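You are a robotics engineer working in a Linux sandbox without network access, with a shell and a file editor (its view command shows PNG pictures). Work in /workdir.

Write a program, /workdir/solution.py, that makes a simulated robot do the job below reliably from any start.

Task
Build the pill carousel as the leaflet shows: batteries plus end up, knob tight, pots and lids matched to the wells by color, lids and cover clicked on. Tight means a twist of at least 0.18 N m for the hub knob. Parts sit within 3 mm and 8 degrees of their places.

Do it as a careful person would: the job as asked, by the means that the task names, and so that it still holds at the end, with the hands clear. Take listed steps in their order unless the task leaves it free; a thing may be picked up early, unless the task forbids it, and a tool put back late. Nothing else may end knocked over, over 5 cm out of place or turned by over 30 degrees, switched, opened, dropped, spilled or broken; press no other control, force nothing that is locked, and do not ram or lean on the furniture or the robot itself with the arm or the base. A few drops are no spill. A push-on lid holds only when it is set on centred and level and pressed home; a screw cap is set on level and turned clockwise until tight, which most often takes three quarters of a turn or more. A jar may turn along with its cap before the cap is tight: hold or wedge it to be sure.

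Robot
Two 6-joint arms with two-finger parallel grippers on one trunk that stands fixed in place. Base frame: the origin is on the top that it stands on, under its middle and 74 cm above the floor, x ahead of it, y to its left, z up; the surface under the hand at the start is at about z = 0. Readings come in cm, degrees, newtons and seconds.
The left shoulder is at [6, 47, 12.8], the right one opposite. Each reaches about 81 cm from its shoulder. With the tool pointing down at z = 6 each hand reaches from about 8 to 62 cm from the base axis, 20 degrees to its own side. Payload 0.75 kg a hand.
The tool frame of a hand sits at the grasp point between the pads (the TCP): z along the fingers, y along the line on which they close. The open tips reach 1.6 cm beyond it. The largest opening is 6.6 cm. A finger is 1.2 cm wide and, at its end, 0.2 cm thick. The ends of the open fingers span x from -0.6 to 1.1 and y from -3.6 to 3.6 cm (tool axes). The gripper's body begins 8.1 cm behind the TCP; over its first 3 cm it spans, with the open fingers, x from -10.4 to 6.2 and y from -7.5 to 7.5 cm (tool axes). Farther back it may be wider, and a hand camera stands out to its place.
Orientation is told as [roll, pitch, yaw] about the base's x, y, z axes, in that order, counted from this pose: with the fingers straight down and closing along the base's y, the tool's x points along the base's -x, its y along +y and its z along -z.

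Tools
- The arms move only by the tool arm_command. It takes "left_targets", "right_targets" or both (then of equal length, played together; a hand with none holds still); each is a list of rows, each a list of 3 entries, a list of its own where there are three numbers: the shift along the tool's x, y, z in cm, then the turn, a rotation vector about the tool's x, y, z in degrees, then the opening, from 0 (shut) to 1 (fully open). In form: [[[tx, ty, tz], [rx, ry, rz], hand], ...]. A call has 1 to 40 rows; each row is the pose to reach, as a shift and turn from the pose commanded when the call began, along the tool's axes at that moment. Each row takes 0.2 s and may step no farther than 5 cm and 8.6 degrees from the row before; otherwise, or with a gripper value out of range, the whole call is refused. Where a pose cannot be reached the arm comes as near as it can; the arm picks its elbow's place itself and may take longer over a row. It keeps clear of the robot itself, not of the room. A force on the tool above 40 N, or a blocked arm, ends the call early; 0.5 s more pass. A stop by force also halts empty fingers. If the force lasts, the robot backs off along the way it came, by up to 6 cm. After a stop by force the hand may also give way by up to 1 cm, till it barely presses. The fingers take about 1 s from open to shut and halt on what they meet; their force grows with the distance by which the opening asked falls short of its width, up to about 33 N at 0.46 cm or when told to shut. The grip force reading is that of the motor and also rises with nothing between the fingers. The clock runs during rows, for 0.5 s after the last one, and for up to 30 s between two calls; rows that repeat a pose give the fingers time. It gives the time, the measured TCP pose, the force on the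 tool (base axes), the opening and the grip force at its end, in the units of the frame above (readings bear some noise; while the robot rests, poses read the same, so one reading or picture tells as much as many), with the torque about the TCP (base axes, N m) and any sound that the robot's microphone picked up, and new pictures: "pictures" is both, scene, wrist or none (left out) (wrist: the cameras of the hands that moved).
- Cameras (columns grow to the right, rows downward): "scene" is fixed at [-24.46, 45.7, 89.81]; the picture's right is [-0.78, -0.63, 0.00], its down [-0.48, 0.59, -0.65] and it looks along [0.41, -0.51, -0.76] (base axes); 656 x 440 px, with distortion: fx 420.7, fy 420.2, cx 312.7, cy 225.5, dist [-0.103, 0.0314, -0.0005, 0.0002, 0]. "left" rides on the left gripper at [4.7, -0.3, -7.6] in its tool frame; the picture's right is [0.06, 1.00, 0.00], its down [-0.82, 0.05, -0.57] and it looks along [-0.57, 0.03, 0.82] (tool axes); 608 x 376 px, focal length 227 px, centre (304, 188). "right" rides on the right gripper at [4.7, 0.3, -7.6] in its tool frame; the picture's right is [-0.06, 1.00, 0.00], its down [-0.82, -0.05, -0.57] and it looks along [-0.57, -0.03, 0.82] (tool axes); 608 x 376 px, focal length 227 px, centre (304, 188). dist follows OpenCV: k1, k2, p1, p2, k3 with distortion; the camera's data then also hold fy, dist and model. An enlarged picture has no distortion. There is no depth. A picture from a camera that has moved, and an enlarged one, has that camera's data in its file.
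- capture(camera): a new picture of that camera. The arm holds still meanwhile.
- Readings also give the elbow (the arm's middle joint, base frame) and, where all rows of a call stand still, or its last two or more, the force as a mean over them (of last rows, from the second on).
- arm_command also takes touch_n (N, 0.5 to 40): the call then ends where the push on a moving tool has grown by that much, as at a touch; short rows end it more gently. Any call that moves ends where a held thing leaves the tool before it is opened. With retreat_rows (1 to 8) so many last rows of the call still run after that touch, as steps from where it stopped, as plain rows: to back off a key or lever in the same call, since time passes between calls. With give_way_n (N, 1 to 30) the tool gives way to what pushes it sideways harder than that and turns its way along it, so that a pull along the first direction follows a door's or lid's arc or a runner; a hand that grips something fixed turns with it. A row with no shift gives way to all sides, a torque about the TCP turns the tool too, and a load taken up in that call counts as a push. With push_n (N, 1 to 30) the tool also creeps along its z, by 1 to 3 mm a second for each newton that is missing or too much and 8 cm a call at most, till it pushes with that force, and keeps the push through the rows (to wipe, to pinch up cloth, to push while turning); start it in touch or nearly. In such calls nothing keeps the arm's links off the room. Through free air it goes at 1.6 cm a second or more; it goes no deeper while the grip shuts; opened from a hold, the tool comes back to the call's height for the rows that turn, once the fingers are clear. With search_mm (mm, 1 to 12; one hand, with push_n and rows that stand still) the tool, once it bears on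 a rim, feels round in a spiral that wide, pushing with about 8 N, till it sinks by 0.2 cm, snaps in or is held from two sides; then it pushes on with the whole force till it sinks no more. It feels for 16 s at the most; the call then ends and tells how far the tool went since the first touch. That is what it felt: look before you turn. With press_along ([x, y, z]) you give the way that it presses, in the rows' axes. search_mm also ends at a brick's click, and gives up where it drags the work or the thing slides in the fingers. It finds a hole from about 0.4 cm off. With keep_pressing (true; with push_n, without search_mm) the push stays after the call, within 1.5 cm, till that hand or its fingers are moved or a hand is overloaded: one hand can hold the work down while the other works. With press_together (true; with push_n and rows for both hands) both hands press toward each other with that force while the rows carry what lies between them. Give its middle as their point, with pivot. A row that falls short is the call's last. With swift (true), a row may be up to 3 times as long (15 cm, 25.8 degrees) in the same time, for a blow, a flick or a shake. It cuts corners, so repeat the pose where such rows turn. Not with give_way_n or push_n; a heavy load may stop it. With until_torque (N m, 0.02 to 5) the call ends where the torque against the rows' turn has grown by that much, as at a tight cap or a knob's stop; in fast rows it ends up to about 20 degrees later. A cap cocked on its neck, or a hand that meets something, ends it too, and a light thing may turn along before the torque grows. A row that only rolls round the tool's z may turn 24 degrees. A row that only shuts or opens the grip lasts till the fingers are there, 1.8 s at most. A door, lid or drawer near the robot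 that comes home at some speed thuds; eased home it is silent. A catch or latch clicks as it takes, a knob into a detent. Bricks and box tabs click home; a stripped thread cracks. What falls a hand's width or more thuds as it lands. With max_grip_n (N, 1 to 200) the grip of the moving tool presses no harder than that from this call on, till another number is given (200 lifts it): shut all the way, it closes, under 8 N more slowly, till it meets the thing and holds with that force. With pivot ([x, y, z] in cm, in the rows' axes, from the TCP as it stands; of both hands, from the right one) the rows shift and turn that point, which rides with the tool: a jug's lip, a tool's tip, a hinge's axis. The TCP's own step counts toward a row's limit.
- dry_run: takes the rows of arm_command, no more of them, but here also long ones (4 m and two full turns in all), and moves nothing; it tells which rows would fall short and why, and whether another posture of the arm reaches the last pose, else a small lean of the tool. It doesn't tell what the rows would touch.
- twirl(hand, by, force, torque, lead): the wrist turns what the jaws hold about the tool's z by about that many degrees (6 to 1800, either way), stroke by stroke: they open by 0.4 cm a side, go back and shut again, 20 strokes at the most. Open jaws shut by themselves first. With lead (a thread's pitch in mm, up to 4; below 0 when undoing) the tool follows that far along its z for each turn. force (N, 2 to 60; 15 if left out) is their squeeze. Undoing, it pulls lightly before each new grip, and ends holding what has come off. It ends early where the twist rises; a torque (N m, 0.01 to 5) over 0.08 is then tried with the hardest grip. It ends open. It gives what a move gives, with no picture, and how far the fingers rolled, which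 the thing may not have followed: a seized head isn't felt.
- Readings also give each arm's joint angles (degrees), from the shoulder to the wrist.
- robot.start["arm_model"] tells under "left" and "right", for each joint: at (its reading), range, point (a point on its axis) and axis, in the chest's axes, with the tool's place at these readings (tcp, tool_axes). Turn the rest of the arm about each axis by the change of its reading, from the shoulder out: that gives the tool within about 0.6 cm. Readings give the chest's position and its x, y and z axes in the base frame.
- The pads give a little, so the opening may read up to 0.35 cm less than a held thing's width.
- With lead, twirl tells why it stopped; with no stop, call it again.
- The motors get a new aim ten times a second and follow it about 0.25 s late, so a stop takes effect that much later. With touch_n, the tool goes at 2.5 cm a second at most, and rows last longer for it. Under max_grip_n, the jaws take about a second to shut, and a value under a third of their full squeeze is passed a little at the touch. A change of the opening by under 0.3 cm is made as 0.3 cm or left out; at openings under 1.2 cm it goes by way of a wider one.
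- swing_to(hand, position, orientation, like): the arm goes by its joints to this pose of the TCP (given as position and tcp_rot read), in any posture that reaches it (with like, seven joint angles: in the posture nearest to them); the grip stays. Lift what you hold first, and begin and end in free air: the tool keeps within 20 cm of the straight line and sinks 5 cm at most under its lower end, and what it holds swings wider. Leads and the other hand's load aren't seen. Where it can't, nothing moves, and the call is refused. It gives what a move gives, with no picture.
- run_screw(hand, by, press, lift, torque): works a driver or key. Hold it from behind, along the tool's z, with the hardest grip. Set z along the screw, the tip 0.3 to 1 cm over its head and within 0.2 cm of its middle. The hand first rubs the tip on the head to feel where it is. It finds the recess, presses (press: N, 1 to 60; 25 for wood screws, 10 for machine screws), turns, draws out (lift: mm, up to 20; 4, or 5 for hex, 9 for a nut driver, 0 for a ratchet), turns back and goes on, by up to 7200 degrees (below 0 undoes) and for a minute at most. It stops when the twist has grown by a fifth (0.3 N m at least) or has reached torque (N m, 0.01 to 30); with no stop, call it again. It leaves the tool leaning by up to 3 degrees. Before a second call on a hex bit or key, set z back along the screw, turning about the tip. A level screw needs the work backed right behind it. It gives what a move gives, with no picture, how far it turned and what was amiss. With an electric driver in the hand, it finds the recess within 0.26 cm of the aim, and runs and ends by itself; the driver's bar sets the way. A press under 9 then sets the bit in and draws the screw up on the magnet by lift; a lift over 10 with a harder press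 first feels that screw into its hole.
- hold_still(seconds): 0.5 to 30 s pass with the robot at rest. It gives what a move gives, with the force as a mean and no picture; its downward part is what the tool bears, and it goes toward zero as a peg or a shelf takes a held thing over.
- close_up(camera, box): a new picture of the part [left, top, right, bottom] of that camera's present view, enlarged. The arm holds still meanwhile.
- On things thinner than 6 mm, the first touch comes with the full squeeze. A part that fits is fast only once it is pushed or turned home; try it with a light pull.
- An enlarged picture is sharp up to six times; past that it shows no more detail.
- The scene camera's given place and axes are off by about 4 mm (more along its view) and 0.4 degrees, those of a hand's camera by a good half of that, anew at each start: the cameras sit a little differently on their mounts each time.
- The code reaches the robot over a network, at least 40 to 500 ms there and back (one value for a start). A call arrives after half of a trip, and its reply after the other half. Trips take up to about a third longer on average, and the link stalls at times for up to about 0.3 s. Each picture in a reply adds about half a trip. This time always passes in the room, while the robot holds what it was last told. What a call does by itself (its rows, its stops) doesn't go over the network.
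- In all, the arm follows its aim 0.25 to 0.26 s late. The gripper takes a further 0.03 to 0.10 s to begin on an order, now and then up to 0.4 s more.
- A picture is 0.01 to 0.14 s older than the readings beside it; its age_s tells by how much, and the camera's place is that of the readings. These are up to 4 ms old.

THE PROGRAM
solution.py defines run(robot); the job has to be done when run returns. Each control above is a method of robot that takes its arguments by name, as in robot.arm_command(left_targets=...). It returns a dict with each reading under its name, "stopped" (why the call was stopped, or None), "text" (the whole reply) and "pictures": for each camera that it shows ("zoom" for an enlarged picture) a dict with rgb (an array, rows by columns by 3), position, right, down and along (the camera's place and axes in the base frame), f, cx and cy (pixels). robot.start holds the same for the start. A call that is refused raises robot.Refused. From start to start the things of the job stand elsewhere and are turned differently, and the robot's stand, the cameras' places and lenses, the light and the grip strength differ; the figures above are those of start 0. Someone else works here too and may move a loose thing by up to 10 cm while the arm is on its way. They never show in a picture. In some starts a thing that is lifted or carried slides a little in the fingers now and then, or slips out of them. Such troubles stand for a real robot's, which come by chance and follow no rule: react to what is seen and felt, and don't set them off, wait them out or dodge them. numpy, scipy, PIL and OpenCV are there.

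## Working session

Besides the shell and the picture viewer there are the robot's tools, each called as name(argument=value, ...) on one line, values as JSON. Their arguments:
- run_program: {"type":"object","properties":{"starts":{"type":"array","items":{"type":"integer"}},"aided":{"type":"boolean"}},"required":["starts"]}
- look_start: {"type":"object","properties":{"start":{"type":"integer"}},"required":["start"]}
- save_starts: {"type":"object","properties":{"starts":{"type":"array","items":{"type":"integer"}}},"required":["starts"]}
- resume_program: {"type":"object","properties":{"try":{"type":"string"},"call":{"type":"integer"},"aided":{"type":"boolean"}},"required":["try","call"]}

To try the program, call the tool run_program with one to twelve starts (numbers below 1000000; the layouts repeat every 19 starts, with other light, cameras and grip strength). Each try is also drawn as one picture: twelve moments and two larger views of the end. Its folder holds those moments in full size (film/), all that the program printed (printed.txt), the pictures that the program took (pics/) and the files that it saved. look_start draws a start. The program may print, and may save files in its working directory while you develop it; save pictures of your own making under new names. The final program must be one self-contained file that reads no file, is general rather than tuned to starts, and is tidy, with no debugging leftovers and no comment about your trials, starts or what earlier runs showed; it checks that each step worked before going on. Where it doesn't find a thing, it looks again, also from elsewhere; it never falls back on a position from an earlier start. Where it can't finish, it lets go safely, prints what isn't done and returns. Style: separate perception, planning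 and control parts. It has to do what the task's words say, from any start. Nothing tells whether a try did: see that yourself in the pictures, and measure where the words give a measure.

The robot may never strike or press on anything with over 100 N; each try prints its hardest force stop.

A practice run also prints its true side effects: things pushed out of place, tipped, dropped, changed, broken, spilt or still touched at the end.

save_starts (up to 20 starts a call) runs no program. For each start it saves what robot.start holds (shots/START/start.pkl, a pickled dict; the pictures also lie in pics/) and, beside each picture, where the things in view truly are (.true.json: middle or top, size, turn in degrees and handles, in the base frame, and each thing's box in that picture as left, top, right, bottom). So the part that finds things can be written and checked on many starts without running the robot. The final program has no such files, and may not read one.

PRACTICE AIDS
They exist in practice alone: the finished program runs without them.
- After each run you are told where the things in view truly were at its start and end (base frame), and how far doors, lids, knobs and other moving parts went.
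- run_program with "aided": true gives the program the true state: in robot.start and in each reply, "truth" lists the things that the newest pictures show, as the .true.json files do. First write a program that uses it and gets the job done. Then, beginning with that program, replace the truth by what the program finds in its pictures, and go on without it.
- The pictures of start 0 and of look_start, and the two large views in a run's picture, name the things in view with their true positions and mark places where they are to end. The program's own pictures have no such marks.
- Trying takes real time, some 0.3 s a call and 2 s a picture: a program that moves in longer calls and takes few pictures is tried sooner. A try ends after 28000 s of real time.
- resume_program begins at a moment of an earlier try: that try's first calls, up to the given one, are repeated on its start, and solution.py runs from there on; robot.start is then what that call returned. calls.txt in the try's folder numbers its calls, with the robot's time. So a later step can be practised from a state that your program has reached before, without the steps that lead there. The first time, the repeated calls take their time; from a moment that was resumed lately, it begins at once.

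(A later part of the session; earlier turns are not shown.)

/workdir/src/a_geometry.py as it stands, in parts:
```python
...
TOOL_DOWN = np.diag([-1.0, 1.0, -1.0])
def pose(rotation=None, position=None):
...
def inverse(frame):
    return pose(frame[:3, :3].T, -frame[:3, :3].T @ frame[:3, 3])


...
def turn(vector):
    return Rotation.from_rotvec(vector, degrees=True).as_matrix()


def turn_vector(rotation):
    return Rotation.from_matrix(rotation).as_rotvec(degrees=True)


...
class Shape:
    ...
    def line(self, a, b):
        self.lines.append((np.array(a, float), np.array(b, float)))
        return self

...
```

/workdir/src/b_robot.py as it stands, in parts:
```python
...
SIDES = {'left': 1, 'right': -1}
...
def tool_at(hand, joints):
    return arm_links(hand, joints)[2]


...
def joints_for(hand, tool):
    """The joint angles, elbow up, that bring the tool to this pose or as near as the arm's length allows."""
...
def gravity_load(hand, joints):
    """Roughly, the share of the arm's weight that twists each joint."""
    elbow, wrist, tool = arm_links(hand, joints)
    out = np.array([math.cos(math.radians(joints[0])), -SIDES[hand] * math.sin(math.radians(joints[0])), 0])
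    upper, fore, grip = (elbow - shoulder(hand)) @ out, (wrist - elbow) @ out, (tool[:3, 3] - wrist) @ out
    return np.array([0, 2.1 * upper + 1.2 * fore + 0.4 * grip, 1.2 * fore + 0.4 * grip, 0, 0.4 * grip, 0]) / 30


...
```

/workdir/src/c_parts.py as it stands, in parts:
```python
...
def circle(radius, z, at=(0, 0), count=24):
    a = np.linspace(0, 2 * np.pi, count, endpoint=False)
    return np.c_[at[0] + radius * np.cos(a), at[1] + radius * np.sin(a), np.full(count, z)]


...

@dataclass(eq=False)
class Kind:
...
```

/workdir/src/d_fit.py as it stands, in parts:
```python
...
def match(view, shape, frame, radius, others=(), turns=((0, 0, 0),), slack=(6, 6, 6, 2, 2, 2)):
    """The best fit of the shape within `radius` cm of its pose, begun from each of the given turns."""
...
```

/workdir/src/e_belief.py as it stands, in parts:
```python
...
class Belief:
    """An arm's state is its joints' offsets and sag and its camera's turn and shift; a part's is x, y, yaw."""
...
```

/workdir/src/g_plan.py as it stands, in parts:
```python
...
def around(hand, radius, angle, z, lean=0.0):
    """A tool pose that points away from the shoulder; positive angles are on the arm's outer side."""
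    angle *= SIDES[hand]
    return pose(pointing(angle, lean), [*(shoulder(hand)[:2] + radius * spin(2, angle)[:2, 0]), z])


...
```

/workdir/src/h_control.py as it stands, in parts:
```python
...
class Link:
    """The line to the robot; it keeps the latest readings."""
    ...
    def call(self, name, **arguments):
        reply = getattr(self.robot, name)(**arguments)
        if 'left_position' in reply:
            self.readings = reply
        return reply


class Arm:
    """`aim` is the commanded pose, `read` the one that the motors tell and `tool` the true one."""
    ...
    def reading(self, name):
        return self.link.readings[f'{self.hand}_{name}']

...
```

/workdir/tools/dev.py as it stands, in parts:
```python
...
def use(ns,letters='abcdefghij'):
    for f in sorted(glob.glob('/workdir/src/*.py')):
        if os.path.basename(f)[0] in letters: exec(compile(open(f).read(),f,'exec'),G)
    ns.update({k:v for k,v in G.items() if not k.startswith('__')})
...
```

```bash
cd /workdir && cat src/h_control.py src/i_job.py tools/harness.py tools/build.py
```

```text
# ======================================================================================
# Control: moving an arm with soft, sticky joints to where it is truly wanted.
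# ======================================================================================

class Link:
    """The line to the robot; it keeps the latest readings."""

    def __init__(self, robot):
        self.robot, self.readings = robot, robot.start

    def call(self, name, **arguments):
        reply = getattr(self.robot, name)(**arguments)
        if 'left_position' in reply:
            self.readings = reply
        return reply


class Arm:
    """`aim` is the commanded pose, `read` the one that the motors tell and `tool` the true one."""

    def __init__(self, link, belief, hand):
        self.link, self.belief, self.hand = link, belief, hand
        self.aim, self.lag, self.opening = self.read, np.zeros(6), self.gap

    def reading(self, name):
        return self.link.readings[f'{self.hand}_{name}']

    @property
    def read(self):
        return pose(Rotation.from_euler('xyz', self.reading('tcp_rot'), degrees=True).as_matrix() @ TOOL_DOWN,
                    self.reading('position'))

    @property
    def tool(self):
        return self.belief.true_tool(self.hand, self.read)

    @property
    def gap(self):
        return self.reading('finger_gap')

    def aim_for(self, tool):
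        return self.belief.read_joints(self.hand, tool) - self.lag

    def play(self, aims, **options):
        """Send the aims, given as joint angles; returns the last reply."""
        poses = []
        for joints in aims:
            poses += steps_between(poses[-1] if poses else self.aim, tool_at(self.hand, joints), 4.5, 8.0)
        while poses:
            moves = [inverse(self.aim) @ frame for frame in poses[:40]]
            moves = list(itertools.takewhile(lambda move: np.linalg.norm(turn_vector(move[:3, :3])) < 165, moves))
            rows = [[move[:3, 3].tolist(), turn_vector(move[:3, :3]).tolist(), min(self.opening / WIDEST, 1.0)] for move in moves]
            reply = self.link.call('arm_command', **{f'{self.hand}_targets': rows}, **options)
            if reply['stopped']:
                self.adopt_reading()
                break
            self.aim, poses = poses[len(rows) - 1], poses[len(rows):]
        return reply

    def adopt_reading(self):
        self.aim = tool_at(self.hand, joints_for(self.hand, self.read) - self.lag)

    def learn_lag(self):
        self.lag = joints_for(self.hand, self.read) - joints_for(self.hand, self.aim)

    def follow(self, tools, **options):
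        return self.play([self.aim_for(tool) for tool in [*tools, tools[-1]]], **options)

    def travel(self, path, pace):
        """Follow a path at up to `pace` cm a row, starting and ending gently."""
        lengths = [max(np.linalg.norm(b[:3, 3] - a[:3, 3]), pace * np.linalg.norm(turn_vector(b[:3, :3] @ a[:3, :3].T)) / 7.5, 1e-6)
                   for a, b in zip(path, path[1:])]
        marks, tools, gone = np.r_[0, np.cumsum(lengths)], [], 0.0
        while gone < marks[-1]:
            gone = min(marks[-1], gone + min(pace, 0.8 + 0.6 * gone, 0.6 + 0.35 * (marks[-1] - gone)))
            k = min(np.searchsorted(marks, gone, side='right'), len(path) - 1)
            tools.append(between(path[k - 1], path[k], (gone - marks[k - 1]) / lengths[k - 1]))
        reply = self.follow(tools)
        if not reply['stopped']:
            self.learn_lag()
        return reply

    def settle(self, tool, tolerance, point=(0, 0, TIP), tries=5):
        """Come to rest at a pose with every joint turning as it will on the way down; returns how far off `point` is."""
        down = joints_for(self.hand, shifted(tool, -0.3 * UP)) - joints_for(self.hand, shifted(tool, 0.3 * UP))
        back = np.where(np.abs(down) > 0.12, np.sign(down), 1) * np.clip(np.abs(down), 0.9, 2.0)
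        for attempt in range(tries):
            aim, lag = self.aim_for(tool), self.lag
            if self.play([aim - back, aim - back, aim - back / 2, aim, aim])['stopped']:
                return math.inf
            self.learn_lag()
            if attempt:
                self.lag = lag + 0.6 * (self.lag - lag)
            miss = carry(self.tool, point) - carry(tool, point)
            note('   settle', attempt, miss, 'stretch', stretch(self.hand, tool))  #dev
            if np.linalg.norm(miss * [1, 1, 0.3]) < tolerance:
                break
        return float(np.linalg.norm(miss[:2]))

    def slide(self, start, goal, pace, **options):
        """Go straight from one pose to another without learning from what holds the hand back."""
        reply = self.follow(steps_between(start, goal, pace), **options)
        note('   slide', 'off', self.tool[:3, 3] - goal[:3, 3], 'F', self.reading('contact_force'), 'gap', self.gap, heard(reply))  #dev
        return reply

    def set_fingers(self, opening, **options):
        self.opening = opening
        return self.play([joints_for(self.hand, self.aim)], **options)


def heard(reply):
    """What the microphone picked up during a call."""
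    return ' '.join(line for line in reply['text'].splitlines() if not re.match(r'(left|right|chest|time)[_ ]', line))


# ======================================================================================
# The job.
# ======================================================================================

VIEWPOINTS = ((34, -66, 0), (46, -68, 8), (44, -38, 8), (46, -5, 8), (34, 12, 0), (34, -28, 0), (18, -65, 0), (18, 15, 0))
WIDE = [104, 0, 504, 247]


class Trouble(Exception):
    """A step that can't be done."""


class Job:
    def __init__(self, robot):
        self.link, self.world = Link(robot), World()
        self.eyes, self.planner = Eyes(self.link, self.world), Planner(self.world)
        self.arms = {hand: Arm(self.link, self.world.belief, hand) for hand in SIDES}
        self.parked = set()

    def steps(self):
        """The parts and their seats in the leaflet's order."""
        world = self.world
        for battery, hole in zip(world.batteries, CELL_HOLES):
            yield battery, Seat(world.base, standing(*hole, DECK), HOLDER_TOP - DECK)
        yield world.cover, Seat(world.base, standing(13.72, 0, 3.0), HOLDER_TOP - 3.0)
        yield world.bushing, Seat(world.base, standing(0, 0, DECK), PIN_TOP - DECK)
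        yield world.wheel, Seat(world.base, standing(0, 0, DECK), 3.8)
        yield world.knob, Seat(world.base, standing(0, 0, 6.0), 1.0)
        order = ('green', 'yellow', 'orange', 'red', 'pink', 'purple', 'blue')
        for colour in order:
            yield world.pots[colour], Seat(world.wheel, standing(*WELLS[colour], WELL_FLOOR), WELL_RIM - WELL_FLOOR)
        for colour in order:
            yield world.lids[colour], Seat(world.pots[colour], standing(0, 0, 2.5), 0.9)

    # ---------------------------------------------------------------- getting about

    def go(self, hand, goal, load=None):
        """Bring a hand to a pose, with the other one out of its way."""
        for other in set(SIDES) - self.parked - {hand}:
            self.park(other)
        self.parked.discard(hand)
        return self.drive(hand, goal, load)

    def drive(self, hand, goal, load=None):
        arm = self.arms[hand]
        return arm.travel(self.planner.route(hand, arm.tool, within_reach(hand, goal), arm.gap, load), 4.2 if load is None else 3.0)

    def park(self, hand):
        self.drive(hand, around(hand, 28, -25, 22))
        self.parked.add(hand)

    # ---------------------------------------------------------------- finding things

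    def view_from(self, hand, radius, angle, lean):
        self.go(hand, around(hand, radius, angle, 24, lean))
        self.arms[hand].opening = WIDEST
        return self.eyes.take(hand, WIDE)

    def survey(self):
        world, eyes = self.world, self.eyes
        far_side = np.array(list(itertools.product((42, 70), (-35, 45), (0, 26))), float)
        scenes, views = [], {}
        for hand, arm in self.arms.items():
            self.drive(hand, pose(arm.tool[:3, :3], [*arm.tool[:2, 3], max(arm.tool[2, 3], 24)]))
        for hand in SIDES:
            scenes.append(eyes.aim_at('scene', far_side))
            views[hand] = [self.view_from(hand, *point) for point in VIEWPOINTS]
        left, right = views['left'], views['right']
        eyes.find(LEAFLET, scenes)
        eyes.find(BASE, [view for pair in zip(left, right) for view in pair])
        eyes.calibrate(world.base, left + right)
        eyes.find(WHEEL, left[::-1] + right)
        eyes.calibrate(world.wheel, left + right)
        for kind in (POT, LID):
            eyes.find(kind, right[::-1] + left)
        for kind in (COVER, KNOB, BATTERY, BUSHING):
            eyes.find(kind, left[::-1] + right)
        note('LOST', [str(part) for part in world.lost()])  #dev

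    def look(self, hand, frames_and_radii):
        """An enlarged picture of the balls about these points."""
        points = [point + radius * way for point, radius in frames_and_radii for way in np.r_[np.eye(3), -np.eye(3)]]
        return self.eyes.aim_at(hand, np.array(points), self.arms[hand].tool)

    def ball(self, kind, frame, margin):
        return carry(frame, [0, 0, kind.height / 2]), math.hypot(kind.radius, kind.height / 2) + margin

    def sight(self, hand, part, radius):
        """Look at a resting part afresh; tells whether it is where it was believed to be."""
        view = self.look(hand, [self.ball(part.kind, self.world.pose_of(part), radius / 2)])
        self.world.belief.loosen(part, [radius / 3, radius / 3, radius])
        return self.eyes.observe(view, part, radius)

    # ---------------------------------------------------------------- taking and leaving

    def pick(self, part, move):
        """Take a part; returns its pose in the tool's axes, or None if it isn't in the hand."""
        hand, kind, world, arm = move.hand, part.kind, self.world, self.arms[move.hand]
        planned = world.pose_of(part)
        arm.opening = min(kind.width + 2 * move.take.play, WIDEST)
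        self.go(hand, shifted(move.take.tool, (kind.bite + (9 if kind is WHEEL else 4)) * UP))
        if not self.sight(hand, part, 1.5):
            part.state = 'lost'
            return None
        frame = world.pose_of(part)
        spun = wrap(yaw_of(frame) - yaw_of(planned)) if kind.period else 0
        grip = pose(turn([0, 0, spun]) @ move.take.tool[:3, :3], move.take.tool[:3, 3] + frame[:3, 3] - planned[:3, 3])
        above = shifted(grip, (kind.bite + 0.7) * UP)
        arm.slide(arm.tool, shifted(above, UP), 1.5)
        arm.settle(above, 0.08)
        arm.slide(above, grip, 0.6)
        arm.set_fingers(0)
        note('   gripped', part, 'gap', arm.gap, arm.reading('finger_force'), 'off', arm.tool[:3, 3] - grip[:3, 3])  #dev
        held = inverse(arm.tool) @ frame
        held[:3, 3] -= [0, (inverse(arm.tool) @ np.r_[grip_point(kind, frame), 1])[1], 0]
        part.state = 'held'
        self.eyes.in_hand(self.look(hand, [self.ball(kind, arm.tool @ held, 0.5)]), part, held)  #dev
        arm.slide(grip, shifted(grip, 1.5 * UP), 0.6)
        return held

    @staticmethod
    def tool_for(kind, held, goal, planned):
        """The tool's pose that brings a held part to its goal, turned as near to the planned pose as the part allows."""
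        tool = goal @ inverse(held)
        spare = wrap(tool_yaw(planned) - tool_yaw(tool))
        spare = 0 if kind is WHEEL else spare - wrap(spare, kind.period) if kind.period else spare
        return goal @ standing(0, 0, 0, spare) @ inverse(held)

    def check_load(self, hand, part, held, goal, references):
        """Measure the held part and what it goes on in one picture."""
        arm = self.arms[hand]
        view = self.look(hand, [self.ball(part.kind, arm.tool @ held, 0.3), (goal[:3, 3], part.kind.radius + 2.5)])
        held = self.eyes.in_hand(view, part, held)
        for reference in references:
            self.world.belief.loosen(reference, [0.06, 0.06, 0.3])
            self.eyes.observe(view, reference, 0.6, [(part.kind.shape, self.eyes.tool_of(self.eyes.correct(view)) @ held)])
        return held

    def release(self, hand, part, move, tool, held):
        arm = self.arms[hand]
        frame = arm.tool @ held
        arm.set_fingers(min(part.kind.width + 2 * min(move.leave.play, 0.6), WIDEST))
        arm.slide(tool, shifted(tool, (part.kind.bite + 1) * UP), 0.7)
        self.go(hand, shifted(tool, (part.kind.bite + (9 if part.kind is WHEEL else 4)) * UP))
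        return frame

    def set_down(self, part, move, held):
        hand, kind, arm = move.hand, part.kind, self.arms[move.hand]
        tool = self.tool_for(kind, held, move.stop, move.leave.tool)
        self.go(hand, shifted(tool, 2 * UP), carry(held, outline(kind)))
        held = self.check_load(hand, part, held, move.stop, [])
        tool = self.tool_for(kind, held, move.stop, move.leave.tool)
        arm.settle(shifted(tool, UP), 0.3)
        arm.slide(shifted(tool, UP), shifted(tool, -0.1 * UP), 0.3)
        frame = self.release(hand, part, move, tool, held)
        self.world.belief.place(part, standing(*frame[:2, 3], 0, yaw_of(frame)), 0.3)
        part.state = 'loose'

    def insert(self, part, seat, move, held):
        hand, kind, world, arm = move.hand, part.kind, self.world, self.arms[move.hand]
        references = [seat.carrier] + [world.wheel] * (kind is LID)
        if kind is KNOB:
            references = [world.wheel]

        def target(height):
            return shifted(self.tool_for(kind, held, world.seat_pose(seat), move.leave.tool), height * UP)

        first = {COVER: 7.2 - 3.0, WHEEL: PIN_TOP - DECK}.get(kind, seat.depth)
        self.go(hand, target(first + 2.2), carry(held, outline(kind)))
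        arm.settle(target(first + 2.2), 0.3)
        held = self.check_load(hand, part, held, world.seat_pose(seat), references)
        arm.settle(target(first + 0.5), 0.1, held[:3, 3])
        held = self.check_load(hand, part, held, world.seat_pose(seat), references)
        arm.slide(target(first + 0.5), target(seat.depth + 0.5), 0.5)
        arm.settle(target(seat.depth + 0.35), 0.035, held[:3, 3], 6)
        arm.slide(target(seat.depth + 0.35), target(seat.depth - 0.5), 0.25)
        self.check_load(hand, part, held, world.seat_pose(seat), [])  #dev
        arm.slide(target(seat.depth - 0.5), target(0), 0.35)
        if kind is KNOB:
            checkpoint(self, 'knob down')  #dev
            reply = self.link.call('twirl', hand=hand, by=900, force=20, torque=0.25, lead=2)
            note('   twirl', heard(reply), arm.tool[:3, 3] - target(0)[:3, 3])  #dev
            arm.adopt_reading()
        else:
            for extra in (0.4, 0.8, 1.2, 1.6) if kind in (LID, COVER) else (0.3,):
                arm.slide(target(0.4 - extra), target(-extra), 0.2)
            self.check_load(hand, part, held, world.seat_pose(seat), [])  #dev
            arm.slide(target(-extra), target(0), 0.4)
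        frame = self.release(hand, part, move, target(0), held)
        world.belief.place(part, standing(*frame[:2, 3], world.seat_pose(seat)[2, 3], yaw_of(frame)), 0.2)
        part.state = 'fitted'
        view = self.look(hand, [self.ball(kind, world.pose_of(part), 3)])
        for seen in (*references, part):
            self.eyes.observe(view, seen, 0.6)
        note('   FITTED', part, (inverse(world.seat_pose(seat)) @ world.pose_of(part))[:3, 3], yaw_of(inverse(world.seat_pose(seat)) @ world.pose_of(part)))  #dev

    def install(self, part, seat):
        for _ in range(3):
            move = self.planner.move(part, self.world.seat_pose(seat))
            if move.cost == math.inf:
                raise Trouble(f'no hand gets the {part} to its place')
            note('MOVE', part, move.hand, 'cost', move.cost, 'lean', 180 - tilt_of(move.take.tool), 'twist', twist_of(move.hand, move.take.tool), twist_of(move.hand, move.leave.tool), 'play', move.take.play, move.leave.play, 'stop', None if move.stop is None else move.stop[:2, 3])  #dev
            held = self.pick(part, move)
            if held is None:
                raise Trouble(f'the {part} is gone')
            if move.stop is not None:
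                self.set_down(part, move, held)
            else:
                return self.insert(part, seat, move, held)

    def build(self):
        if self.world.lost(BASE):  #dev
            self.survey()
        for part, seat in self.steps():
            if part.state != 'fitted':
                checkpoint(self, str(part))  #dev
                self.install(part, seat)
        for hand in SIDES:
            self.park(hand)


def run(robot):
    job = Job(robot)
    restore(job)  #dev
    job.build()


# ---------------------------------------------------------------- development harness
import pickle as _pickle, time as _time, traceback as _traceback, os as _os
np.set_printoptions(precision=2, suppress=True, linewidth=200)


class _Recorder:
    def __init__(self, robot):
        self._robot, self.start, self.Refused = robot, robot.start, robot.Refused
        self.log, self.pictures, self.clock = [('start', {}, self._strip(robot.start))], 0, _time.time()
        self.file = open('notes.txt', 'w')

    def _strip(self, reply):
        kept = dict(reply)
        kept['pictures'] = {k: {a: b for a, b in v.items() if a != 'rgb'} for k, v in (reply.get('pictures') or {}).items()}
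        return kept

    def __getattr__(self, name):
        def call(**arguments):
            try:
                reply = getattr(self._robot, name)(**arguments)
            except self.Refused as error:
                self.log.append((name, arguments, {'refused': str(error)}))
                note('REFUSED', name, error)
                raise
            self.log.append((name, arguments, self._strip(reply)))
            self.pictures += bool(reply.get('pictures'))
            if reply.get('stopped'):
                note('STOPPED', reply['stopped'])
            return reply
        return call

    def save(self):
        _pickle.dump(self.log, open('log.pkl', 'wb'))


_REC = None


def note(*words):
    if _REC is not None:
        words = [f'{w:.2f}' if isinstance(w, float) else str(w) for w in words]
        print(f'[{len(_REC.log) - 1} p{_REC.pictures} {_time.time() - _REC.clock:.0f}s]', *words, file=_REC.file, flush=True)


def run(robot):
    global _REC
    _REC = _Recorder(robot)
    try:
        _main(_REC)
    except Exception:
        note(_traceback.format_exc())
        print(_traceback.format_exc()[-1200:])
    finally:
        note('END cpu', _time.process_time())
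        _REC.save()


RESUME = None


def checkpoint(job, name):
    world = job.world
    state = dict(mean=world.belief.mean, spread=world.belief.spread, parked=job.parked,
                 slots={k if isinstance(k, str) else world.parts.index(k): v for k, v in world.belief.slots.items()},
                 parts=[{k: v for k, v in vars(p).items() if k != 'kind'} for p in world.parts],
                 arms={h: {k: v for k, v in vars(a).items() if k not in ('link', 'belief')} for h, a in job.arms.items()})
    number = len(_REC.log) - 1 + (RESUME[1] if RESUME else 0)
    _pickle.dump(state, open(f'ck_{number}.pkl', 'wb'))
    note('CHECKPOINT', number, name)


def restore(job):
    if RESUME:
        state, world = _pickle.load(open(f'/workdir/runs/{RESUME[0]}/ck_{RESUME[1]}.pkl', 'rb')), job.world
        world.belief.mean, world.belief.spread, job.parked = state['mean'], state['spread'], state['parked']
        world.belief.slots = {k if isinstance(k, str) else world.parts[k]: v for k, v in state['slots'].items()}
        for part, values in zip(world.parts, state['parts']):
            vars(part).update(values)
        for hand, values in state['arms'].items():
            vars(job.arms[hand]).update(values)
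        first = _pickle.load(open(f'/workdir/shots/{int(RESUME[0].split("start")[1].split("_")[0]) % 19}/start.pkl', 'rb'))
        job.eyes.lenses = {source: View(picture) for source, picture in first['pictures'].items()}
"""build.py final | build.py dev [experiment.py] [run:call]"""
import sys, glob, re
text=''.join(open(f).read() for f in sorted(glob.glob('/workdir/src/*.py')))
if sys.argv[1]=='final':
    text=''.join(l for l in text.splitlines(True) if not l.rstrip().endswith('#dev'))
else:
    text="import os; os.environ['OMP_NUM_THREADS']=os.environ['OPENBLAS_NUM_THREADS']='1'\n"+text.replace('def run(robot):','def _main(robot):')+open('/workdir/tools/harness.py').read()
    for f in sys.argv[2:]:
        if ':' in f: text+='\nRESUME = (%r, %s)\n'%tuple(f.split(':'))
        else: text+='\n\n'+open(f).read()
compile(text,'solution','exec'); open('/workdir/solution.py','w').write(text); print(len(text.splitlines()),'lines')
```

```bash
cd /workdir && grep -v "cand " runs/008_start14/notes.txt | sed -n 1,400p | cut -c1-260 | tail -n 150
```

```text
[202 p50 406s]    in hand wheel sup 0.67 851 pos [ 0.35 -0.02  3.76] moved [ 0. -0.  0.] [-0.    0.02 -0.  ] tint [9.23 0.08 0.62]
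[202 p50 406s]    observe base left sup 0.00 0 miss [0. 0. 0.] [0. 0. 0.] sur -1 now [ 31.28   8.91 -89.79] tint None
[203 p50 408s]    slide off [0.05 0.02 0.12] F [0.9, -1.1, 2.3] gap 3.05 
[204 p50 410s]    settle 0 [0.13 0.07 0.02] stretch 49.44
[205 p50 412s]    settle 1 [-0.14  0.07 -0.03] stretch 49.44
[206 p50 414s]    settle 2 [-0.01  0.03  0.04] stretch 49.44
[207 p50 416s]    slide off [ 0.07 -0.12  0.14] F [1.6, -0.9, 2.8] gap 3.05 
[208 p51 417s]    in hand wheel sup 0.68 851 pos [ 0.35 -0.02  3.76] moved [-0.  0.  0.] [ 0.01  0.01 -0.01] tint [12.    0.09  0.64]
[209 p51 421s]    slide off [-0.04 -0.12  0.09] F [3.1, -5.2, 4.5] gap 3.05 
[210 p51 423s]    slide off [-0.04 -0.14  0.35] F [2.2, -1.4, 7.6] gap 3.05 
[211 p52 424s]    in hand wheel sup 0.67 850 pos [ 0.37 -0.01  3.76] moved [ 0.02  0.01 -0.  ] [-0.17  0.34  0.  ] tint [10.91  0.08  0.55]
[212 p52 427s]    slide off [-0.04 -0.15  0.06] F [-0.8, 1.5, 1.9] gap 3.05 
[214 p52 430s]    slide off [-0.33  0.25 -1.33] F [1.8, -3.1, -4.0] gap 4.37 
[216 p53 433s]    observe base left sup 0.78 159 miss [-0.03  0.02  0.05] [ 0.04 -0.11  0.02] sur 0.68 now [ 31.26   8.93 -89.79] tint None
[216 p53 433s]    observe wheel left sup 0.70 1558 miss [-0.02  0.06  0.07] [0.14 0.04 0.08] sur 1.43 now [ 31.24   8.8  -89.73] tint [9.37 0.09 0.73]
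[216 p53 433s]    FITTED wheel [ 0.12 -0.02  0.  ] 0.06
[216 p53 433s] CHECKPOINT 216 knob
[216 p53 433s] MOVE knob left cost 0.03 lean 0.00 twist 1.46 -3.36 play 0.90 0.90 stop None
[218 p54 436s]    observe knob left sup 0.47 253 miss [ 0.06 -0.04  0.14] [-1.85 -5.34  0.  ] sur 5.18 now [23.89 36.05 -2.7 ] tint [332.73   0.06   0.33]
[219 p54 437s]    slide off [ 0.16 -0.14  0.22] F [1.0, -0.8, 3.0] gap 5.26 
[220 p54 438s]    settle 0 [ 0.28 -0.01  0.12] stretch 23.90
[221 p54 439s]    settle 1 [ 0.02  0.01 -0.01] stretch 23.90
[222 p54 440s]    slide off [ 0.03 -0.05  0.05] F [1.6, 0.2, 5.0] gap 5.26 
[223 p54 441s]    gripped knob gap 3.19 31.90 off [-0.04 -0.05 -0.02]
[224 p55 443s]    in hand knob sup 0.48 290 pos [-0.04 -0.02  2.23] moved [-0.03 -0.02  0.15] [-0.15  0.19  0.05] tint [330.     0.07   0.24]
[225 p55 446s]    slide off [-0.65  0.3  -0.51] F [-0.1, 0.3, -5.5] gap 3.19 
[227 p55 452s]    settle 0 [ 0.05 -0.26  0.46] stretch 49.31
[228 p56 454s]    in hand knob sup 0.52 174 pos [-0.05 -0.02  2.25] moved [-0.04 -0.02  0.17] [-0.2  -0.01  0.06] tint [253.33   0.19   0.09]
[228 p56 454s]    observe wheel left sup 0.53 896 miss [-0.   -0.01  0.  ] [ 0.07  0.29 -0.24] sur 0.96 now [ 31.24   8.79 -89.88] tint [11.25  0.08  0.78]
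[229 p56 457s]    settle 0 [ 0.19 -0.05  0.2 ] stretch 48.73
[230 p56 459s]    settle 1 [-0.09 -0.1   0.04] stretch 48.73
[231 p56 461s]    settle 2 [-0.03  0.06 -0.22] stretch 48.73
[232 p57 463s]    in hand knob sup 0.50 191 pos [-0.05 -0.02  2.25] moved [ 0.01 -0.01 -0.  ] [0.08 0.17 0.03] tint [231.43   0.25   0.11]
[232 p57 463s]    observe wheel left sup 0.51 527 miss [ 0.01 -0.01  0.01] [-0.08  0.55 -0.11] sur 1.13 now [ 31.25   8.78 -89.89] tint [12.    0.08  0.74]
[233 p57 466s]    slide off [-0.11  0.1  -0.28] F [-0.3, 1.9, 0.8] gap 3.19 
[234 p57 468s]    settle 0 [ 0.03  0.1  -0.12] stretch 48.62
[235 p57 470s]    settle 1 [-0.1  -0.13 -0.06] stretch 48.62
[236 p57 471s]    settle 2 [ 0.06 -0.01 -0.02] stretch 48.62
[237 p57 473s]    settle 3 [ 0.06 -0.04 -0.02] stretch 48.62
[238 p57 475s]    settle 4 [-0.12 -0.08  0.03] stretch 48.62
[239 p57 477s]    settle 5 [ 0.05  0.06 -0.03] stretch 48.62
[240 p57 479s]    slide off [ 0.04 -0.06  0.22] F [1.4, -1.2, 5.6] gap 3.16 
[241 p58 481s]    in hand knob sup 0.51 180 pos [-0.06 -0.02  2.28] moved [-0.02  0.    0.03] [-0.23  0.28  0.03] tint [240.     0.19   0.14]
[242 p58 485s]    slide off [ 0.05 -0.06  0.71] F [3.7, -3.3, 12.4] gap 3.16 
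[242 p58 485s] CHECKPOINT 242 knob down
[243 p58 512s] STOPPED the arm has no room for the strokes
[243 p58 512s]    twirl fingers rolled: 175.0 strokes: 5 stopped: the arm has no room for the strokes [ 0.09 -0.1   0.69]
[246 p58 518s]    slide off [-0.4   0.15 -1.04] F [-0.7, 0.8, -5.5] gap 4.65 
[248 p59 520s]    observe wheel left sup 0.56 1159 miss [-0.01  0.01 -0.02] [0.45 0.22 0.07] sur 1.47 now [ 31.24   8.79 -89.86] tint [12.86  0.08  0.67]
[248 p59 521s]    observe knob left sup 0.65 192 miss [-0.09 -0.03  0.69] [ 0.3   0.14 -0.26] sur 5.78 now [ 31.37   8.83 159.09] tint [235.     0.12   0.2 ]
[248 p59 521s]    FITTED knob [0.1  0.11 0.  ] -111.12
[248 p59 521s] CHECKPOINT 248 green pot
[248 p59 521s] Traceback (most recent call last):
  File "solution.py", line 1532, in run
    _main(_REC)
    ~~~~~^^^^^^
  File "solution.py", line 1481, in _main
    job.build()
    ~~~~~~~~~^^
  File "solution.py", line 1473, in build
    self.install(part, seat)
    ~~~~~~~~~~~~^^^^^^^^^^^^
  File "solution.py", line 1455, in install
    move = self.planner.move(part, self.world.seat_pose(seat))
  File "solution.py", line 1070, in move
    kind, start = part.kind, self.world.pose_of(part)
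                             ~~~~~~~~~~~~~~~~~~^^^^^^
  File "solution.py", line 811, in pose_of
    return self.belief.pose_of(part)
           ~~~~~~~~~~~~~~~~~~~^^^^^^
  File "solution.py", line 733, in pose_of
    x, y, yaw = self.state(part)
                ~~~~~~~~~~^^^^^^
  File "solution.py", line 702, in state
    return self.mean[self.slots[key]]
                     ~~~~~~~~~~^^^^^
KeyError: Part(kind=Kind(name='pot', shape=<<run_path>.Shape object at 0x7f92f1fbecf0>, radius=1.9, height=3.38, skin=array([[ 1.73,  0.  ,  3.38],
       [ 1.67,  0.45,  3.38],
       [ 1.5 ,  0.86,  3.38],
       [ 1.22,  1.22,  3.38],
       [ 0.87,  1.5 ,  3.38],
       [ 0.45,  1.67,  3.38],
       [ 0.  ,  1.73,  3.38],
       [-0.45,  1.67,  3.38],
       [-0.86,  1.5 ,  3.38],
       [-1.22,  1.22,  3.38],
       [-1.5 ,  0.87,  3.38],
       [-1.67,  0.45,  3.38],
       [-1.73,  0.  ,  3.38],
       [-1.67, -0.45,  3.38],
       [-1.5 , -0.86,  3.38],
       [-1.22, -1.22,  3.38],
       [-0.87, -1.5 ,  3.38],
       [-0.45, -1.67,  3.38],
       [-0.  , -1.73,  3.38],
       [ 0.45, -1.67,  3.38],
       [ 0.86, -1.5 ,  3.38],
       [ 1.22, -1.22,  3.38],
       [ 1.5 , -0.87,  3.38],
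       [ 1.67, -0.45,  3.38],
       [ 1.87,  0.  ,  2.5 ],
       [ 1.81,  0.48,  2.5 ],
       [ 1.62,  0.93,  2.5 ],
       [ 1.32,  1.32,  2.5 ],
       [ 0.94,  1.62,  2.5 ],
       [ 0.48,  1.81,  2.5 ],
       [ 0.  ,  1.87,  2.5 ],
       [-0.48,  1.81,  2.5 ],
       [-0.93,  1.62,  2.5 ],
       [-1.32,  1.32,  2.5 ],
       [-1.62,  0.94,  2.5 ],
       [-1.81,  0.48,  2.5 ],
       [-1.87,  0.  ,  2.5 ],
       [-1.81, -0.48,  2.5 ],
       [-1.62, -0.93,  2.5 ],
       [-1.32, -1.32,  2.5 ],
       [-0.94, -1.62,  2.5 ],
       [-0.48, -1.81,  2.5 ],
       [-0.  , -1.87,  2.5 ],
       [ 0.48, -1.81,  2.5 ],
       [ 0.93, -1.62,  2.5 ],
       [ 1.32, -1.32,  2.5 ],
       [ 1.62, -0.94,  2.5 ],
       [ 1.81, -0.48,  2.5 ],
       [ 1.58,  0.  ,  2.7 ],
       [ 1.53,  0.41,  2.7 ],
       [ 1.37,  0.79,  2.7 ],
       [ 1.12,  1.12,  2.7 ],
       [ 0.79,  1.37,  2.7 ],
       [ 0.41,  1.53,  2.7 ],
       [ 0.  ,  1.58,  2.7 ],
       [-0.41,  1.53,  2.7 ],
       [-0.79,  1.37,  2.7 ],
       [-1.12,  1.12,  2.7 ],
       [-1.37,  0.79,  2.7 ],
       [-1.53,  0.41,  2.7 ],
       [-1.58,  0.  ,  2.7 ],
       [-1.53, -0.41,  2.7 ],
       [-1.37, -0.79,  2.7 ],
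       [-1.12, -1.12,  2.7 ],
       [-0.79, -1.37,  2.7 ],
       [-0.41, -1.53,  2.7 ],
       [-0.  , -1.58,  2.7 ],
       [ 0.41, -1.53,  2.7 ],
       [ 0.79, -1.37,  2.7 ],
       [ 1.12, -1.12,  2.7 ],
       [ 1.37, -0.79,  2.7 ],
       [ 1.53, -0.41,  2.7 ]]), period=0.0, width=3.75, bite=1.6, tilt_doubt=0.8, size_doubt=0.008, least_merit=0.55), colour='green', state='lost', attitude=None)

[248 p59 521s] END cpu 81.82
```

```bash
cd /workdir && sed -i 's/^@dataclass(eq=False)$/@dataclass(eq=False, repr=False)/' src/c_parts.py && grep -v "cand " runs/008_start14/notes.txt | awk -F'[][ ]' '$2>=95 && $2<=203' | grep -v "settle\|observe\|in hand" | cut -c1-200; python - <<'E'
import pickle
log=pickle.load(open('runs/008_start14/log.pkl','rb'))
import re
for i,(n,a,r) in enumerate(log):
    t=r.get('text','')
    h=' '.join(l for l in t.splitlines() if not re.match(r'(left|right|chest|time)[_ ]',l))
    if h and n!='close_up' and i>0: print(i,n,h[:200])
print(log[243][2]['text'])
print(log[243][2].keys())
E
```

```text
[101 p29 228s]    slide off [-0.06 -0.02 -0.03] F [-0.4, -0.2, 1.3] gap 2.46 
[103 p30 231s]    slide off [-0.04 -0.07  0.11] F [1.9, -2.7, 3.8] gap 2.46 
[104 p30 232s]    slide off [-0.02 -0.11  0.4 ] F [4.5, -9.4, 8.6] gap 2.46 
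[106 p31 236s]    slide off [-0.02 -0.11  0.1 ] F [3.9, -7.6, 5.6] gap 2.46 
[108 p31 238s]    slide off [-0.18  0.16 -0.57] F [-5.7, 11.7, -3.1] gap 3.75 
[110 p32 240s]    FITTED battery [ 0.1  -0.03 -0.  ] -14.44
[110 p32 240s] CHECKPOINT 110 cover
[110 p32 240s] MOVE cover left cost 2.97 lean 10.00 twist 30.72 -115.53 play 0.90 0.90 stop None
[113 p33 245s]    slide off [0.46 0.51 0.23] F [1.6, 1.5, 4.3] gap 6.47 
[116 p33 248s]    slide off [ 0.03 -0.06  0.01] F [2.4, 0.2, 4.2] gap 6.47 
[117 p33 250s]    gripped cover gap 4.59 31.80 off [-0.02 -0.1  -0.11]
[119 p34 252s]    slide off [-0.62 -0.57 -0.73] F [-0.5, -0.2, -5.7] gap 4.59 
[130 p36 277s]    slide off [ 0.05 -0.03  0.26] F [8.8, -18.1, 1.1] gap 4.59 
[137 p36 288s]    slide off [ 0.   -0.    0.34] F [2.5, -4.1, 6.5] gap 4.59 
[139 p37 291s]    slide off [0.02 0.04 0.29] F [2.0, -3.0, 4.4] gap 4.59 
[140 p37 293s]    slide off [0.02 0.05 0.67] F [0.6, -1.4, 8.7] gap 4.59 
[141 p37 294s]    slide off [0.03 0.05 1.06] F [3.2, -7.6, 15.3] gap 4.59 
[142 p37 296s]    slide off [0.04 0.06 1.45] F [1.2, -5.1, 17.4] gap 4.59 
[143 p37 298s]    slide off [0.01 0.12 1.76] F [0.0, -1.0, 19.1] gap 4.59 heard: snap
[145 p38 301s]    slide off [-0.    0.1   0.17] F [-4.9, 14.7, -0.3] gap 4.59 
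[147 p38 303s]    slide off [-0.16  0.27 -0.61] F [-4.9, 13.1, -3.1] gap 5.91 
[149 p39 306s]    FITTED cover [-0.13  0.   -0.  ] 0.04
[149 p39 306s] CHECKPOINT 149 bushing
[149 p39 307s] MOVE bushing left cost 0.03 lean 0.00 twist 1.56 -3.47 play 0.90 0.90 stop None
[152 p40 313s]    slide off [-0.06  0.02  0.39] F [-0.6, 0.0, 4.0] gap 3.61 
[157 p40 319s]    slide off [ 0.05 -0.15  0.1 ] F [1.7, -1.8, 4.1] gap 3.61 
[158 p40 320s]    gripped bushing gap 1.68 31.90 off [ 0.03 -0.1   0.04]
[160 p41 325s]    slide off [-0.41  0.55 -0.54] F [-1.6, 0.4, -6.5] gap 1.68 
[168 p43 344s]    slide off [-0.1   0.02 -0.14] F [-2.5, 3.7, 1.1] gap 1.68 
[175 p43 357s]    slide off [ 0.08 -0.23  0.39] F [0.9, -1.2, 3.6] gap 1.68 
[177 p44 363s]    slide off [ 0.01 -0.08  0.36] F [1.8, 0.4, 4.3] gap 1.68 
[178 p44 365s]    slide off [ 0.02 -0.11  0.36] F [0.5, 0.0, 4.2] gap 1.68 
[180 p45 369s]    slide off [ 0.01 -0.1   0.03] F [-1.8, 1.7, 0.6] gap 1.68 
[182 p45 371s]    slide off [-0.28  0.29 -1.22] F [-0.6, 0.5, -5.4] gap 3.00 
[182 p45 371s]    tight route -0.13
[184 p46 373s]    FITTED bushing [ 0.07 -0.02  0.  ] 89.92
[184 p46 373s] CHECKPOINT 184 wheel
[184 p46 373s] MOVE wheel left cost 0.16 lean 0.00 twist -11.92 11.59 play 0.90 0.90 stop None
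[187 p47 379s]    slide off [0.24 0.1  0.48] F [1.2, -0.2, 4.6] gap 4.98 
[193 p47 386s]    slide off [ 0.13 -0.14  0.19] F [2.1, 0.6, 3.7] gap 4.98 
[194 p47 387s]    gripped wheel gap 3.05 32.10 off [ 0.11 -0.18  0.16]
[196 p48 391s]    slide off [-0.6   0.03 -1.15] F [-0.3, 0.7, -9.2] gap 3.05 
[203 p50 408s]    slide off [0.05 0.02 0.12] F [0.9, -1.1, 2.3] gap 3.05 
143 arm_command heard: snap
243 twirl fingers rolled: 175.0 strokes: 5 stopped: the arm has no room for the strokes
time_s: 534.6
left_position: [31.36, 8.67, 8.84]
left_tcp_rot: [1.0, 0.7, 129.3]
left_contact_force: [2.4, -2.8, 1.3]
left_ft_torque: [-0.13, 0.38, 0.13]
left_finger_gap: 3.16
left_finger_force: 18.1
left_joint angles: [56.1, 22.9, 0.0, 85.2, 1.0, 71.1, -175.0]
left_elbow: [15.58, 32.8, 38.09]
right_position: [31.7, -35.02, 22.39]
right_tcp_rot: [-0.6, -0.1, 23.4]
right_contact_force: [0.7, -0.6, -0.4]
right_ft_torque: [0.0, 0.02, 0.01]
right_finger_gap: 6.61
right_finger_force: 0.1
right_joint angles: [25.4, -14.3, 0.0, 106.2, -0.6, 88.1, 2.0]
right_elbow: [4.51, -47.7, 43.31]
chest position: [0.03, 0.0, 12.79]
chest axes: [[1.0, 0.0, 0.0], [0.0, 1.0, 0.0], [0.0, 0.0, 1.0]]
fingers rolled: 175.0
strokes: 5
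stopped: the arm has no room for the strokes
dict_keys(['stopped', 'text', 'time_s', 'left_position', 'left_tcp_rot', 'left_contact_force', 'left_ft_torque', 'left_finger_gap', 'left_finger_force', 'left_joint angles', 'left_elbow', 'right_position', 'right_tcp_rot', 'right_contact_force', 'right_ft_torque', 'right_finger_gap', 'right_finger_force', 'right_joint angles', 'right_elbow', 'chest position', 'chest axes', 'fingers rolled', 'strokes', 'pictures'])
```

```bash
cd /workdir && cat tools/dev.py tools/pics.py tools/lags.py; ls runs/008_start14 | head -30; ls start0 start0/pics
```

```text
import sys, json, glob, pickle, os, time
import numpy as np, cv2
from PIL import Image
np.set_printoptions(precision=2,suppress=True,linewidth=170)
def loadpic(path):
    path=path.replace('.png','').replace('.json','')
    j=json.load(open(path+'.json')); j['rgb']=np.array(Image.open(path+'.png').convert('RGB')); return j
import types
_m=types.ModuleType('src'); sys.modules['src']=_m; G=_m.__dict__
G['note']=lambda *a:None
def use(ns,letters='abcdefghij'):
    for f in sorted(glob.glob('/workdir/src/*.py')):
        if os.path.basename(f)[0] in letters: exec(compile(open(f).read(),f,'exec'),G)
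    ns.update({k:v for k,v in G.items() if not k.startswith('__')})
def draw(view,items,sc=2,others=(),r=12):
    im=cv2.resize(view.rgb,None,fx=sc,fy=sc,interpolation=cv2.INTER_CUBIC)
    cols=[(0,255,0),(255,0,255),(0,255,255),(255,255,0),(255,0,0)]
    for k,(shape,frame) in enumerate(items):
        _,px,_=G['visible_edges'](view,shape,frame,others)
        for u,v in px: cv2.circle(im,(int((u*sc-.5)*16),int((v*sc-.5)*16)),r,cols[k%5],-1,cv2.LINE_AA,4)
    return im
def label(im,t,y=14,x=3):
    im=np.ascontiguousarray(im); cv2.putText(im,t,(int(x),int(y)),0,.45,(0,0,0),3); cv2.putText(im,t,(int(x),int(y)),0,.45,(255,255,0),1); return im
def mont(ims,cols,out='/workdir/view/a.png'):
    h=max(i.shape[0] for i in ims); w=max(i.shape[1] for i in ims); rows=-(-len(ims)//cols)
    M=np.zeros((rows*h,cols*w,3),np.uint8)
    for k,i in enumerate(ims): M[k//cols*h:k//cols*h+i.shape[0],k%cols*w:k%cols*w+i.shape[1]]=i
    Image.fromarray(M).save(out)
def getviews(run):
    """views of a run; v.call is the call number"""
    L=pickle.load(open(run+'/log.pkl','rb')); files=sorted(f for f in glob.glob(run+'/pics/*.png') if not os.path.basename(f).startswith('000')); out=[]; last=L[0][2]
    for n,(name,k,r) in enumerate(L[1:],1):
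        if 'left_position' in r: last=r
        for cam in r.get('pictures',()):
            f=files.pop(0); h=k.get('camera',cam)
            v=G['View'](loadpic(f),h); v.name=f.split('/')[-1][:-4]; v.source=h; v.call=n
            if h!='scene':
                v.gap=last[h+'_finger_gap']; v.blockers=[(G['fingers_shape'](v.gap),v.camera@G['inverse'](G['MOUNTS'][h]))]
            out.append(v)
    return out
from dev import *
# pics.py run cols scale p1 p2 ... (picture counters as in notes)
run=sys.argv[1]; fs=sorted(f for f in glob.glob(f'/workdir/runs/{run}/pics/*.png') if not os.path.basename(f).startswith('000')); sc=float(sys.argv[3]); ps=[]
for a in sys.argv[4:]: ps+=list(range(int(a.split('-')[0]),int(a.split('-')[-1])+1))
mont([label(cv2.resize(np.array(Image.open(fs[p-1]).convert('RGB')),None,fx=sc,fy=sc,interpolation=cv2.INTER_AREA),f'p{p}') for p in ps],int(sys.argv[2]))
from dev import *
use(globals(),'abcde')
L=pickle.load(open(f'/workdir/runs/{sys.argv[1]}/log.pkl','rb')); h=sys.argv[2]; a,b=map(int,sys.argv[3:5])
def rd(r): return pose(Rotation.from_euler('xyz',r[h+'_tcp_rot'],degrees=True).as_matrix()@TOOL_DOWN,r[h+'_position'])
aim=rd(L[0][2]); pq=joints_for(h,aim); pa=pq
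for n,(name,k,r) in enumerate(L):
    if h+'_targets' in k:
        row=k[h+'_targets'][-1]; aim=aim@pose(turn(row[1]),row[0]); q=joints_for(h,rd(r)); qa=joints_for(h,aim)
        if a<=n<=b: print(n,len(k[h+'_targets']),'daim',qa-pa,'lag',q-qa,'F',r[h+'_contact_force'],'z',r[h+'_position'][2])
        pq,pa=q,qa
calls.txt
ck_110.pkl
ck_149.pkl
ck_184.pkl
ck_216.pkl
ck_242.pkl
ck_248.pkl
ck_38.pkl
ck_71.pkl
film
film.png
log.pkl
notes.txt
pics
printed.txt
solution.py
start0:
pics

start0/pics:
000_left.json
000_left.png
000_right.json
000_right.png
000_scene.json
000_scene.png
```

```bash
cd /workdir/tools && cat > sysid.py <<'E'
from dev import *
use(globals(),'abcde')
from scipy.optimize import least_squares
def rd(r,h): return pose(Rotation.from_euler('xyz',r[h+'_tcp_rot'],degrees=True).as_matrix()@TOOL_DOWN,r[h+'_position'])
def jac(h,q):
    T=tool_at(h,q); J=np.zeros((6,6))
    for j in range(6):
        d=np.zeros(6); d[j]=1e-3; T2=tool_at(h,q+d)
        J[:3,j]=(T2[:3,3]-T[:3,3])/100/np.radians(1e-3); J[3:,j]=turn_vector(T2[:3,:3]@T[:3,:3].T)/1e-3
    return J
def series(run,h,upto=10**9):
    L=pickle.load(open(f'/workdir/runs/{run}/log.pkl','rb')); aim=rd(L[0][2],h); out=[]
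    for n,(name,k,r) in enumerate(L[:upto]):
        if h+'_targets' in k:
            if r.get('stopped'): break
            row=k[h+'_targets'][-1]; aim=aim@pose(turn(row[1]),row[0]); T=rd(r,h); q=joints_for(h,T)
            tau=jac(h,q).T@np.r_[r[h+'_contact_force'],r[h+'_ft_torque']]
            out.append(dict(n=n,aim=aim,T=T,q=q,tau=tau,qr=np.delete(r[h+'_joint angles'],2)))
    return L,out
if __name__=='__main__':
    run,h=sys.argv[1:3]; L,S=series(run,h,242)
    T0=rd(L[0][2],h); print('start',L[0][2][h+'_position'],L[0][2][h+'_tcp_rot'],L[0][2][h+'_joint angles'])
    print('ik vs read',np.abs([s['q']-s['qr'] for s in S]).max(0),np.mean([s['q']-s['qr'] for s in S],0))
    tau=np.array([s['tau'] for s in S]); g=np.array([gravity_load(h,s['q']) for s in S])
    def lag(p):
        D=pose(turn(p[:3])@T0[:3,:3],T0[:3,3]+p[3:6])@inverse(T0)
        return np.array([s['q']-joints_for(h,D@s['aim']) for s in S])
    def res(p,show=False):
        l=lag(p); out=[]
        for j in range(6):
            A=np.c_[tau[:,j],g[:,j]]; c=np.linalg.lstsq(A,l[:,j],rcond=None)[0]; r=l[:,j]-A@c; out.append(r)
            if show: print(j,'coef',c,'rms',r.std(),r.mean(),'lag range',np.percentile(l[:,j],[5,50,95]),'tau',np.percentile(tau[:,j],[5,50,95]))
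        return np.concatenate(out)
    p=least_squares(res,np.zeros(6),diff_step=None,x_scale=1,loss='soft_l1',f_scale=.2).x; print(p); res(p,True)
    print('true start aim',T0[:3,3]+p[3:],Rotation.from_matrix(turn(p[:3])@T0[:3,:3]@TOOL_DOWN).as_euler('xyz',degrees=True))
    import matplotlib; matplotlib.use('Agg'); import matplotlib.pyplot as plt
    l=lag(p); fig,ax=plt.subplots(3,6,figsize=(18,9))
    for j in range(6):
        ax[0,j].plot(tau[:,j],l[:,j],'.'); ax[1,j].plot(g[:,j] if g[:,j].any() else [s['n'] for s in S],l[:,j],'.')
        dq=np.r_[0,np.diff([s['q'][j] for s in S])]; ax[2,j].plot(np.clip(dq,-2,2),l[:,j],'.')
    plt.tight_layout(); plt.savefig('../view/a.png',dpi=80)
E
python sysid.py 008_start14 left
```

```text
start [34.93, 4.27, 21.42] [1.1, 0.8, -0.5] [55.9, 38.8, 0.0, 33.9, 0.1, 108.7, 55.4]
ik vs read [0.14 0.29 0.42 0.12 0.23 0.21] [-0.   -0.1   0.14 -0.   -0.07  0.05]
[-1.24 -0.89  0.18  0.01  0.21  1.24]
0 coef [0.19 0.  ] rms 0.17569319199111508 0.020609055089478096 lag range [-0.24 -0.02  0.44] tau [-0.58 -0.13  0.33]
1 coef [0.12 0.37] rms 0.4543752198136752 -0.007925873771009681 lag range [0.   0.58 2.08] tau [-2.96 -0.87  2.38]
2 coef [0.16 0.38] rms 0.3861403243683971 0.001064237957267134 lag range [-0.47  0.23  1.23] tau [-3.99 -1.2   3.63]
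3 coef [0.28 0.  ] rms 0.15528379531789727 0.0006004847022233615 lag range [-0.31 -0.05  0.24] tau [-0.41 -0.16  0.2 ]
4 coef [-0.02  2.41] rms 0.31190607808234744 0.005170095564793779 lag range [-0.42 -0.01  0.64] tau [-2.21 -0.18  2.48]
5 coef [1.78 0.  ] rms 0.21685020149904652 0.0010304801777325512 lag range [-0.48 -0.14  0.49] tau [-0.17 -0.09  0.12]
true start aim [34.94  4.48 22.66] [-0.13 -0.1  -0.33]Traceback (most recent call last):
  File "/workdir/tools/sysid.py", line 36, in <module>
    import matplotlib; matplotlib.use('Agg'); import matplotlib.pyplot as plt
    ^^^^^^^^^^^^^^^^^
ModuleNotFoundError: No module named 'matplotlib'
```

```bash
cd /workdir && cat >> tools/dev.py <<'E'
def plot(curves,w=420,h=260,title=''):
    im=np.full((h,w,3),255,np.uint8); xs=np.concatenate([np.asarray(c[0],float) for c in curves]); ys=np.concatenate([np.asarray(c[1],float) for c in curves])
    x0,x1,y0,y1=xs.min(),xs.max()+1e-6,ys.min(),ys.max()+1e-6; cols=[(200,0,0),(0,130,0),(0,0,220),(200,120,0),(150,0,180),(0,150,150)]
    P=lambda x,y:(int(35+(x-x0)/(x1-x0)*(w-45)),int(h-20-(y-y0)/(y1-y0)*(h-40)))
    if y0<0<y1: cv2.line(im,P(x0,0),P(x1,0),(190,190,190))
    for k,c in enumerate(curves):
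        pts=[P(x,y) for x,y in zip(c[0],c[1])]
        for p in pts: cv2.circle(im,p,2,cols[k%6],-1)
        if len(c)<3: cv2.polylines(im,[np.array(pts)],False,cols[k%6],1,cv2.LINE_AA)
    for t,p in ((f'{y1:.2f}',(0,22)),(f'{y0:.2f}',(0,h-20)),(f'{x0:.1f}',(30,h-4)),(f'{x1:.1f}',(w-45,h-4)),(title,(100,12))): cv2.putText(im,t,p,0,.4,(0,0,0),1)
    return im
E
cat > exp/e2.py <<'E'
def _main(robot):
    link = Link(robot); belief = Belief()
    arms = {h: Arm(link, belief, h) for h in SIDES}
    out = []
    def both(rows, tag):
        args = {}
        for h, a in arms.items():
            poses = [tool_at(h, base[h] + np.array(d, float)) for d in rows]
            args[h + '_targets'] = [[(inverse(a.aim) @ p)[:3, 3].tolist(), turn_vector((inverse(a.aim) @ p)[:3, :3]).tolist(), 1.0] for p in poses]
            a.aim = poses[-1]
        r = link.call('arm_command', **args)
        rec(tag)
    def rec(tag):
        out.append(dict(tag=tag, t=link.readings['time_s'], **{h: dict(aim=a.aim, read=a.read, F=a.reading('contact_force'), T=a.reading('ft_torque'), q=a.reading('joint angles')) for h, a in arms.items()}))
    for radius in (26, 42, 54):
        base = {}
        for h, a in arms.items():
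            T = around(h, radius, -10, 14)
            link.call('swing_to', hand=h, position=T[:3, 3].tolist(), orientation=Rotation.from_matrix(T[:3, :3] @ TOOL_DOWN).as_euler('xyz', degrees=True).tolist())
            a.aim = T; base[h] = joints_for(h, T)
        rec((radius, 'swing'))
        both([np.zeros(6)], (radius, 'still'))
        s = np.array([1, 1, -1, 1, 1, 1.])
        for v in list(np.arange(0.2, 2.01, 0.2)) + list(np.arange(1.8, -2.01, -0.2)) + list(np.arange(-1.8, 0.01, 0.2)):
            both([s * v], (radius, 'stair'))
        for k in range(3):
            link.call('hold_still', seconds=2); rec((radius, 'hold'))
        for n, hold in ((8, 1), (14, 1), (8, 2)):
            for sign in (1, -1):
                both([s * sign * v for v in (1, 2, 2)], (radius, 'pre'))
                rows = [s * sign * 1.6 * (1 - k / n) * (-1) ** (k + 1) * (1.5 if hold == 1 else 1) for k in range(n) for _ in range(hold)]
                both([s * sign * 0.5] + rows + [np.zeros(6)], (radius, f'dither{n}x{hold}'))
        _pickle.dump(out, open('out.pkl', 'wb'))
E
python tools/build.py dev exp/e2.py
```

```text
1600 lines
```

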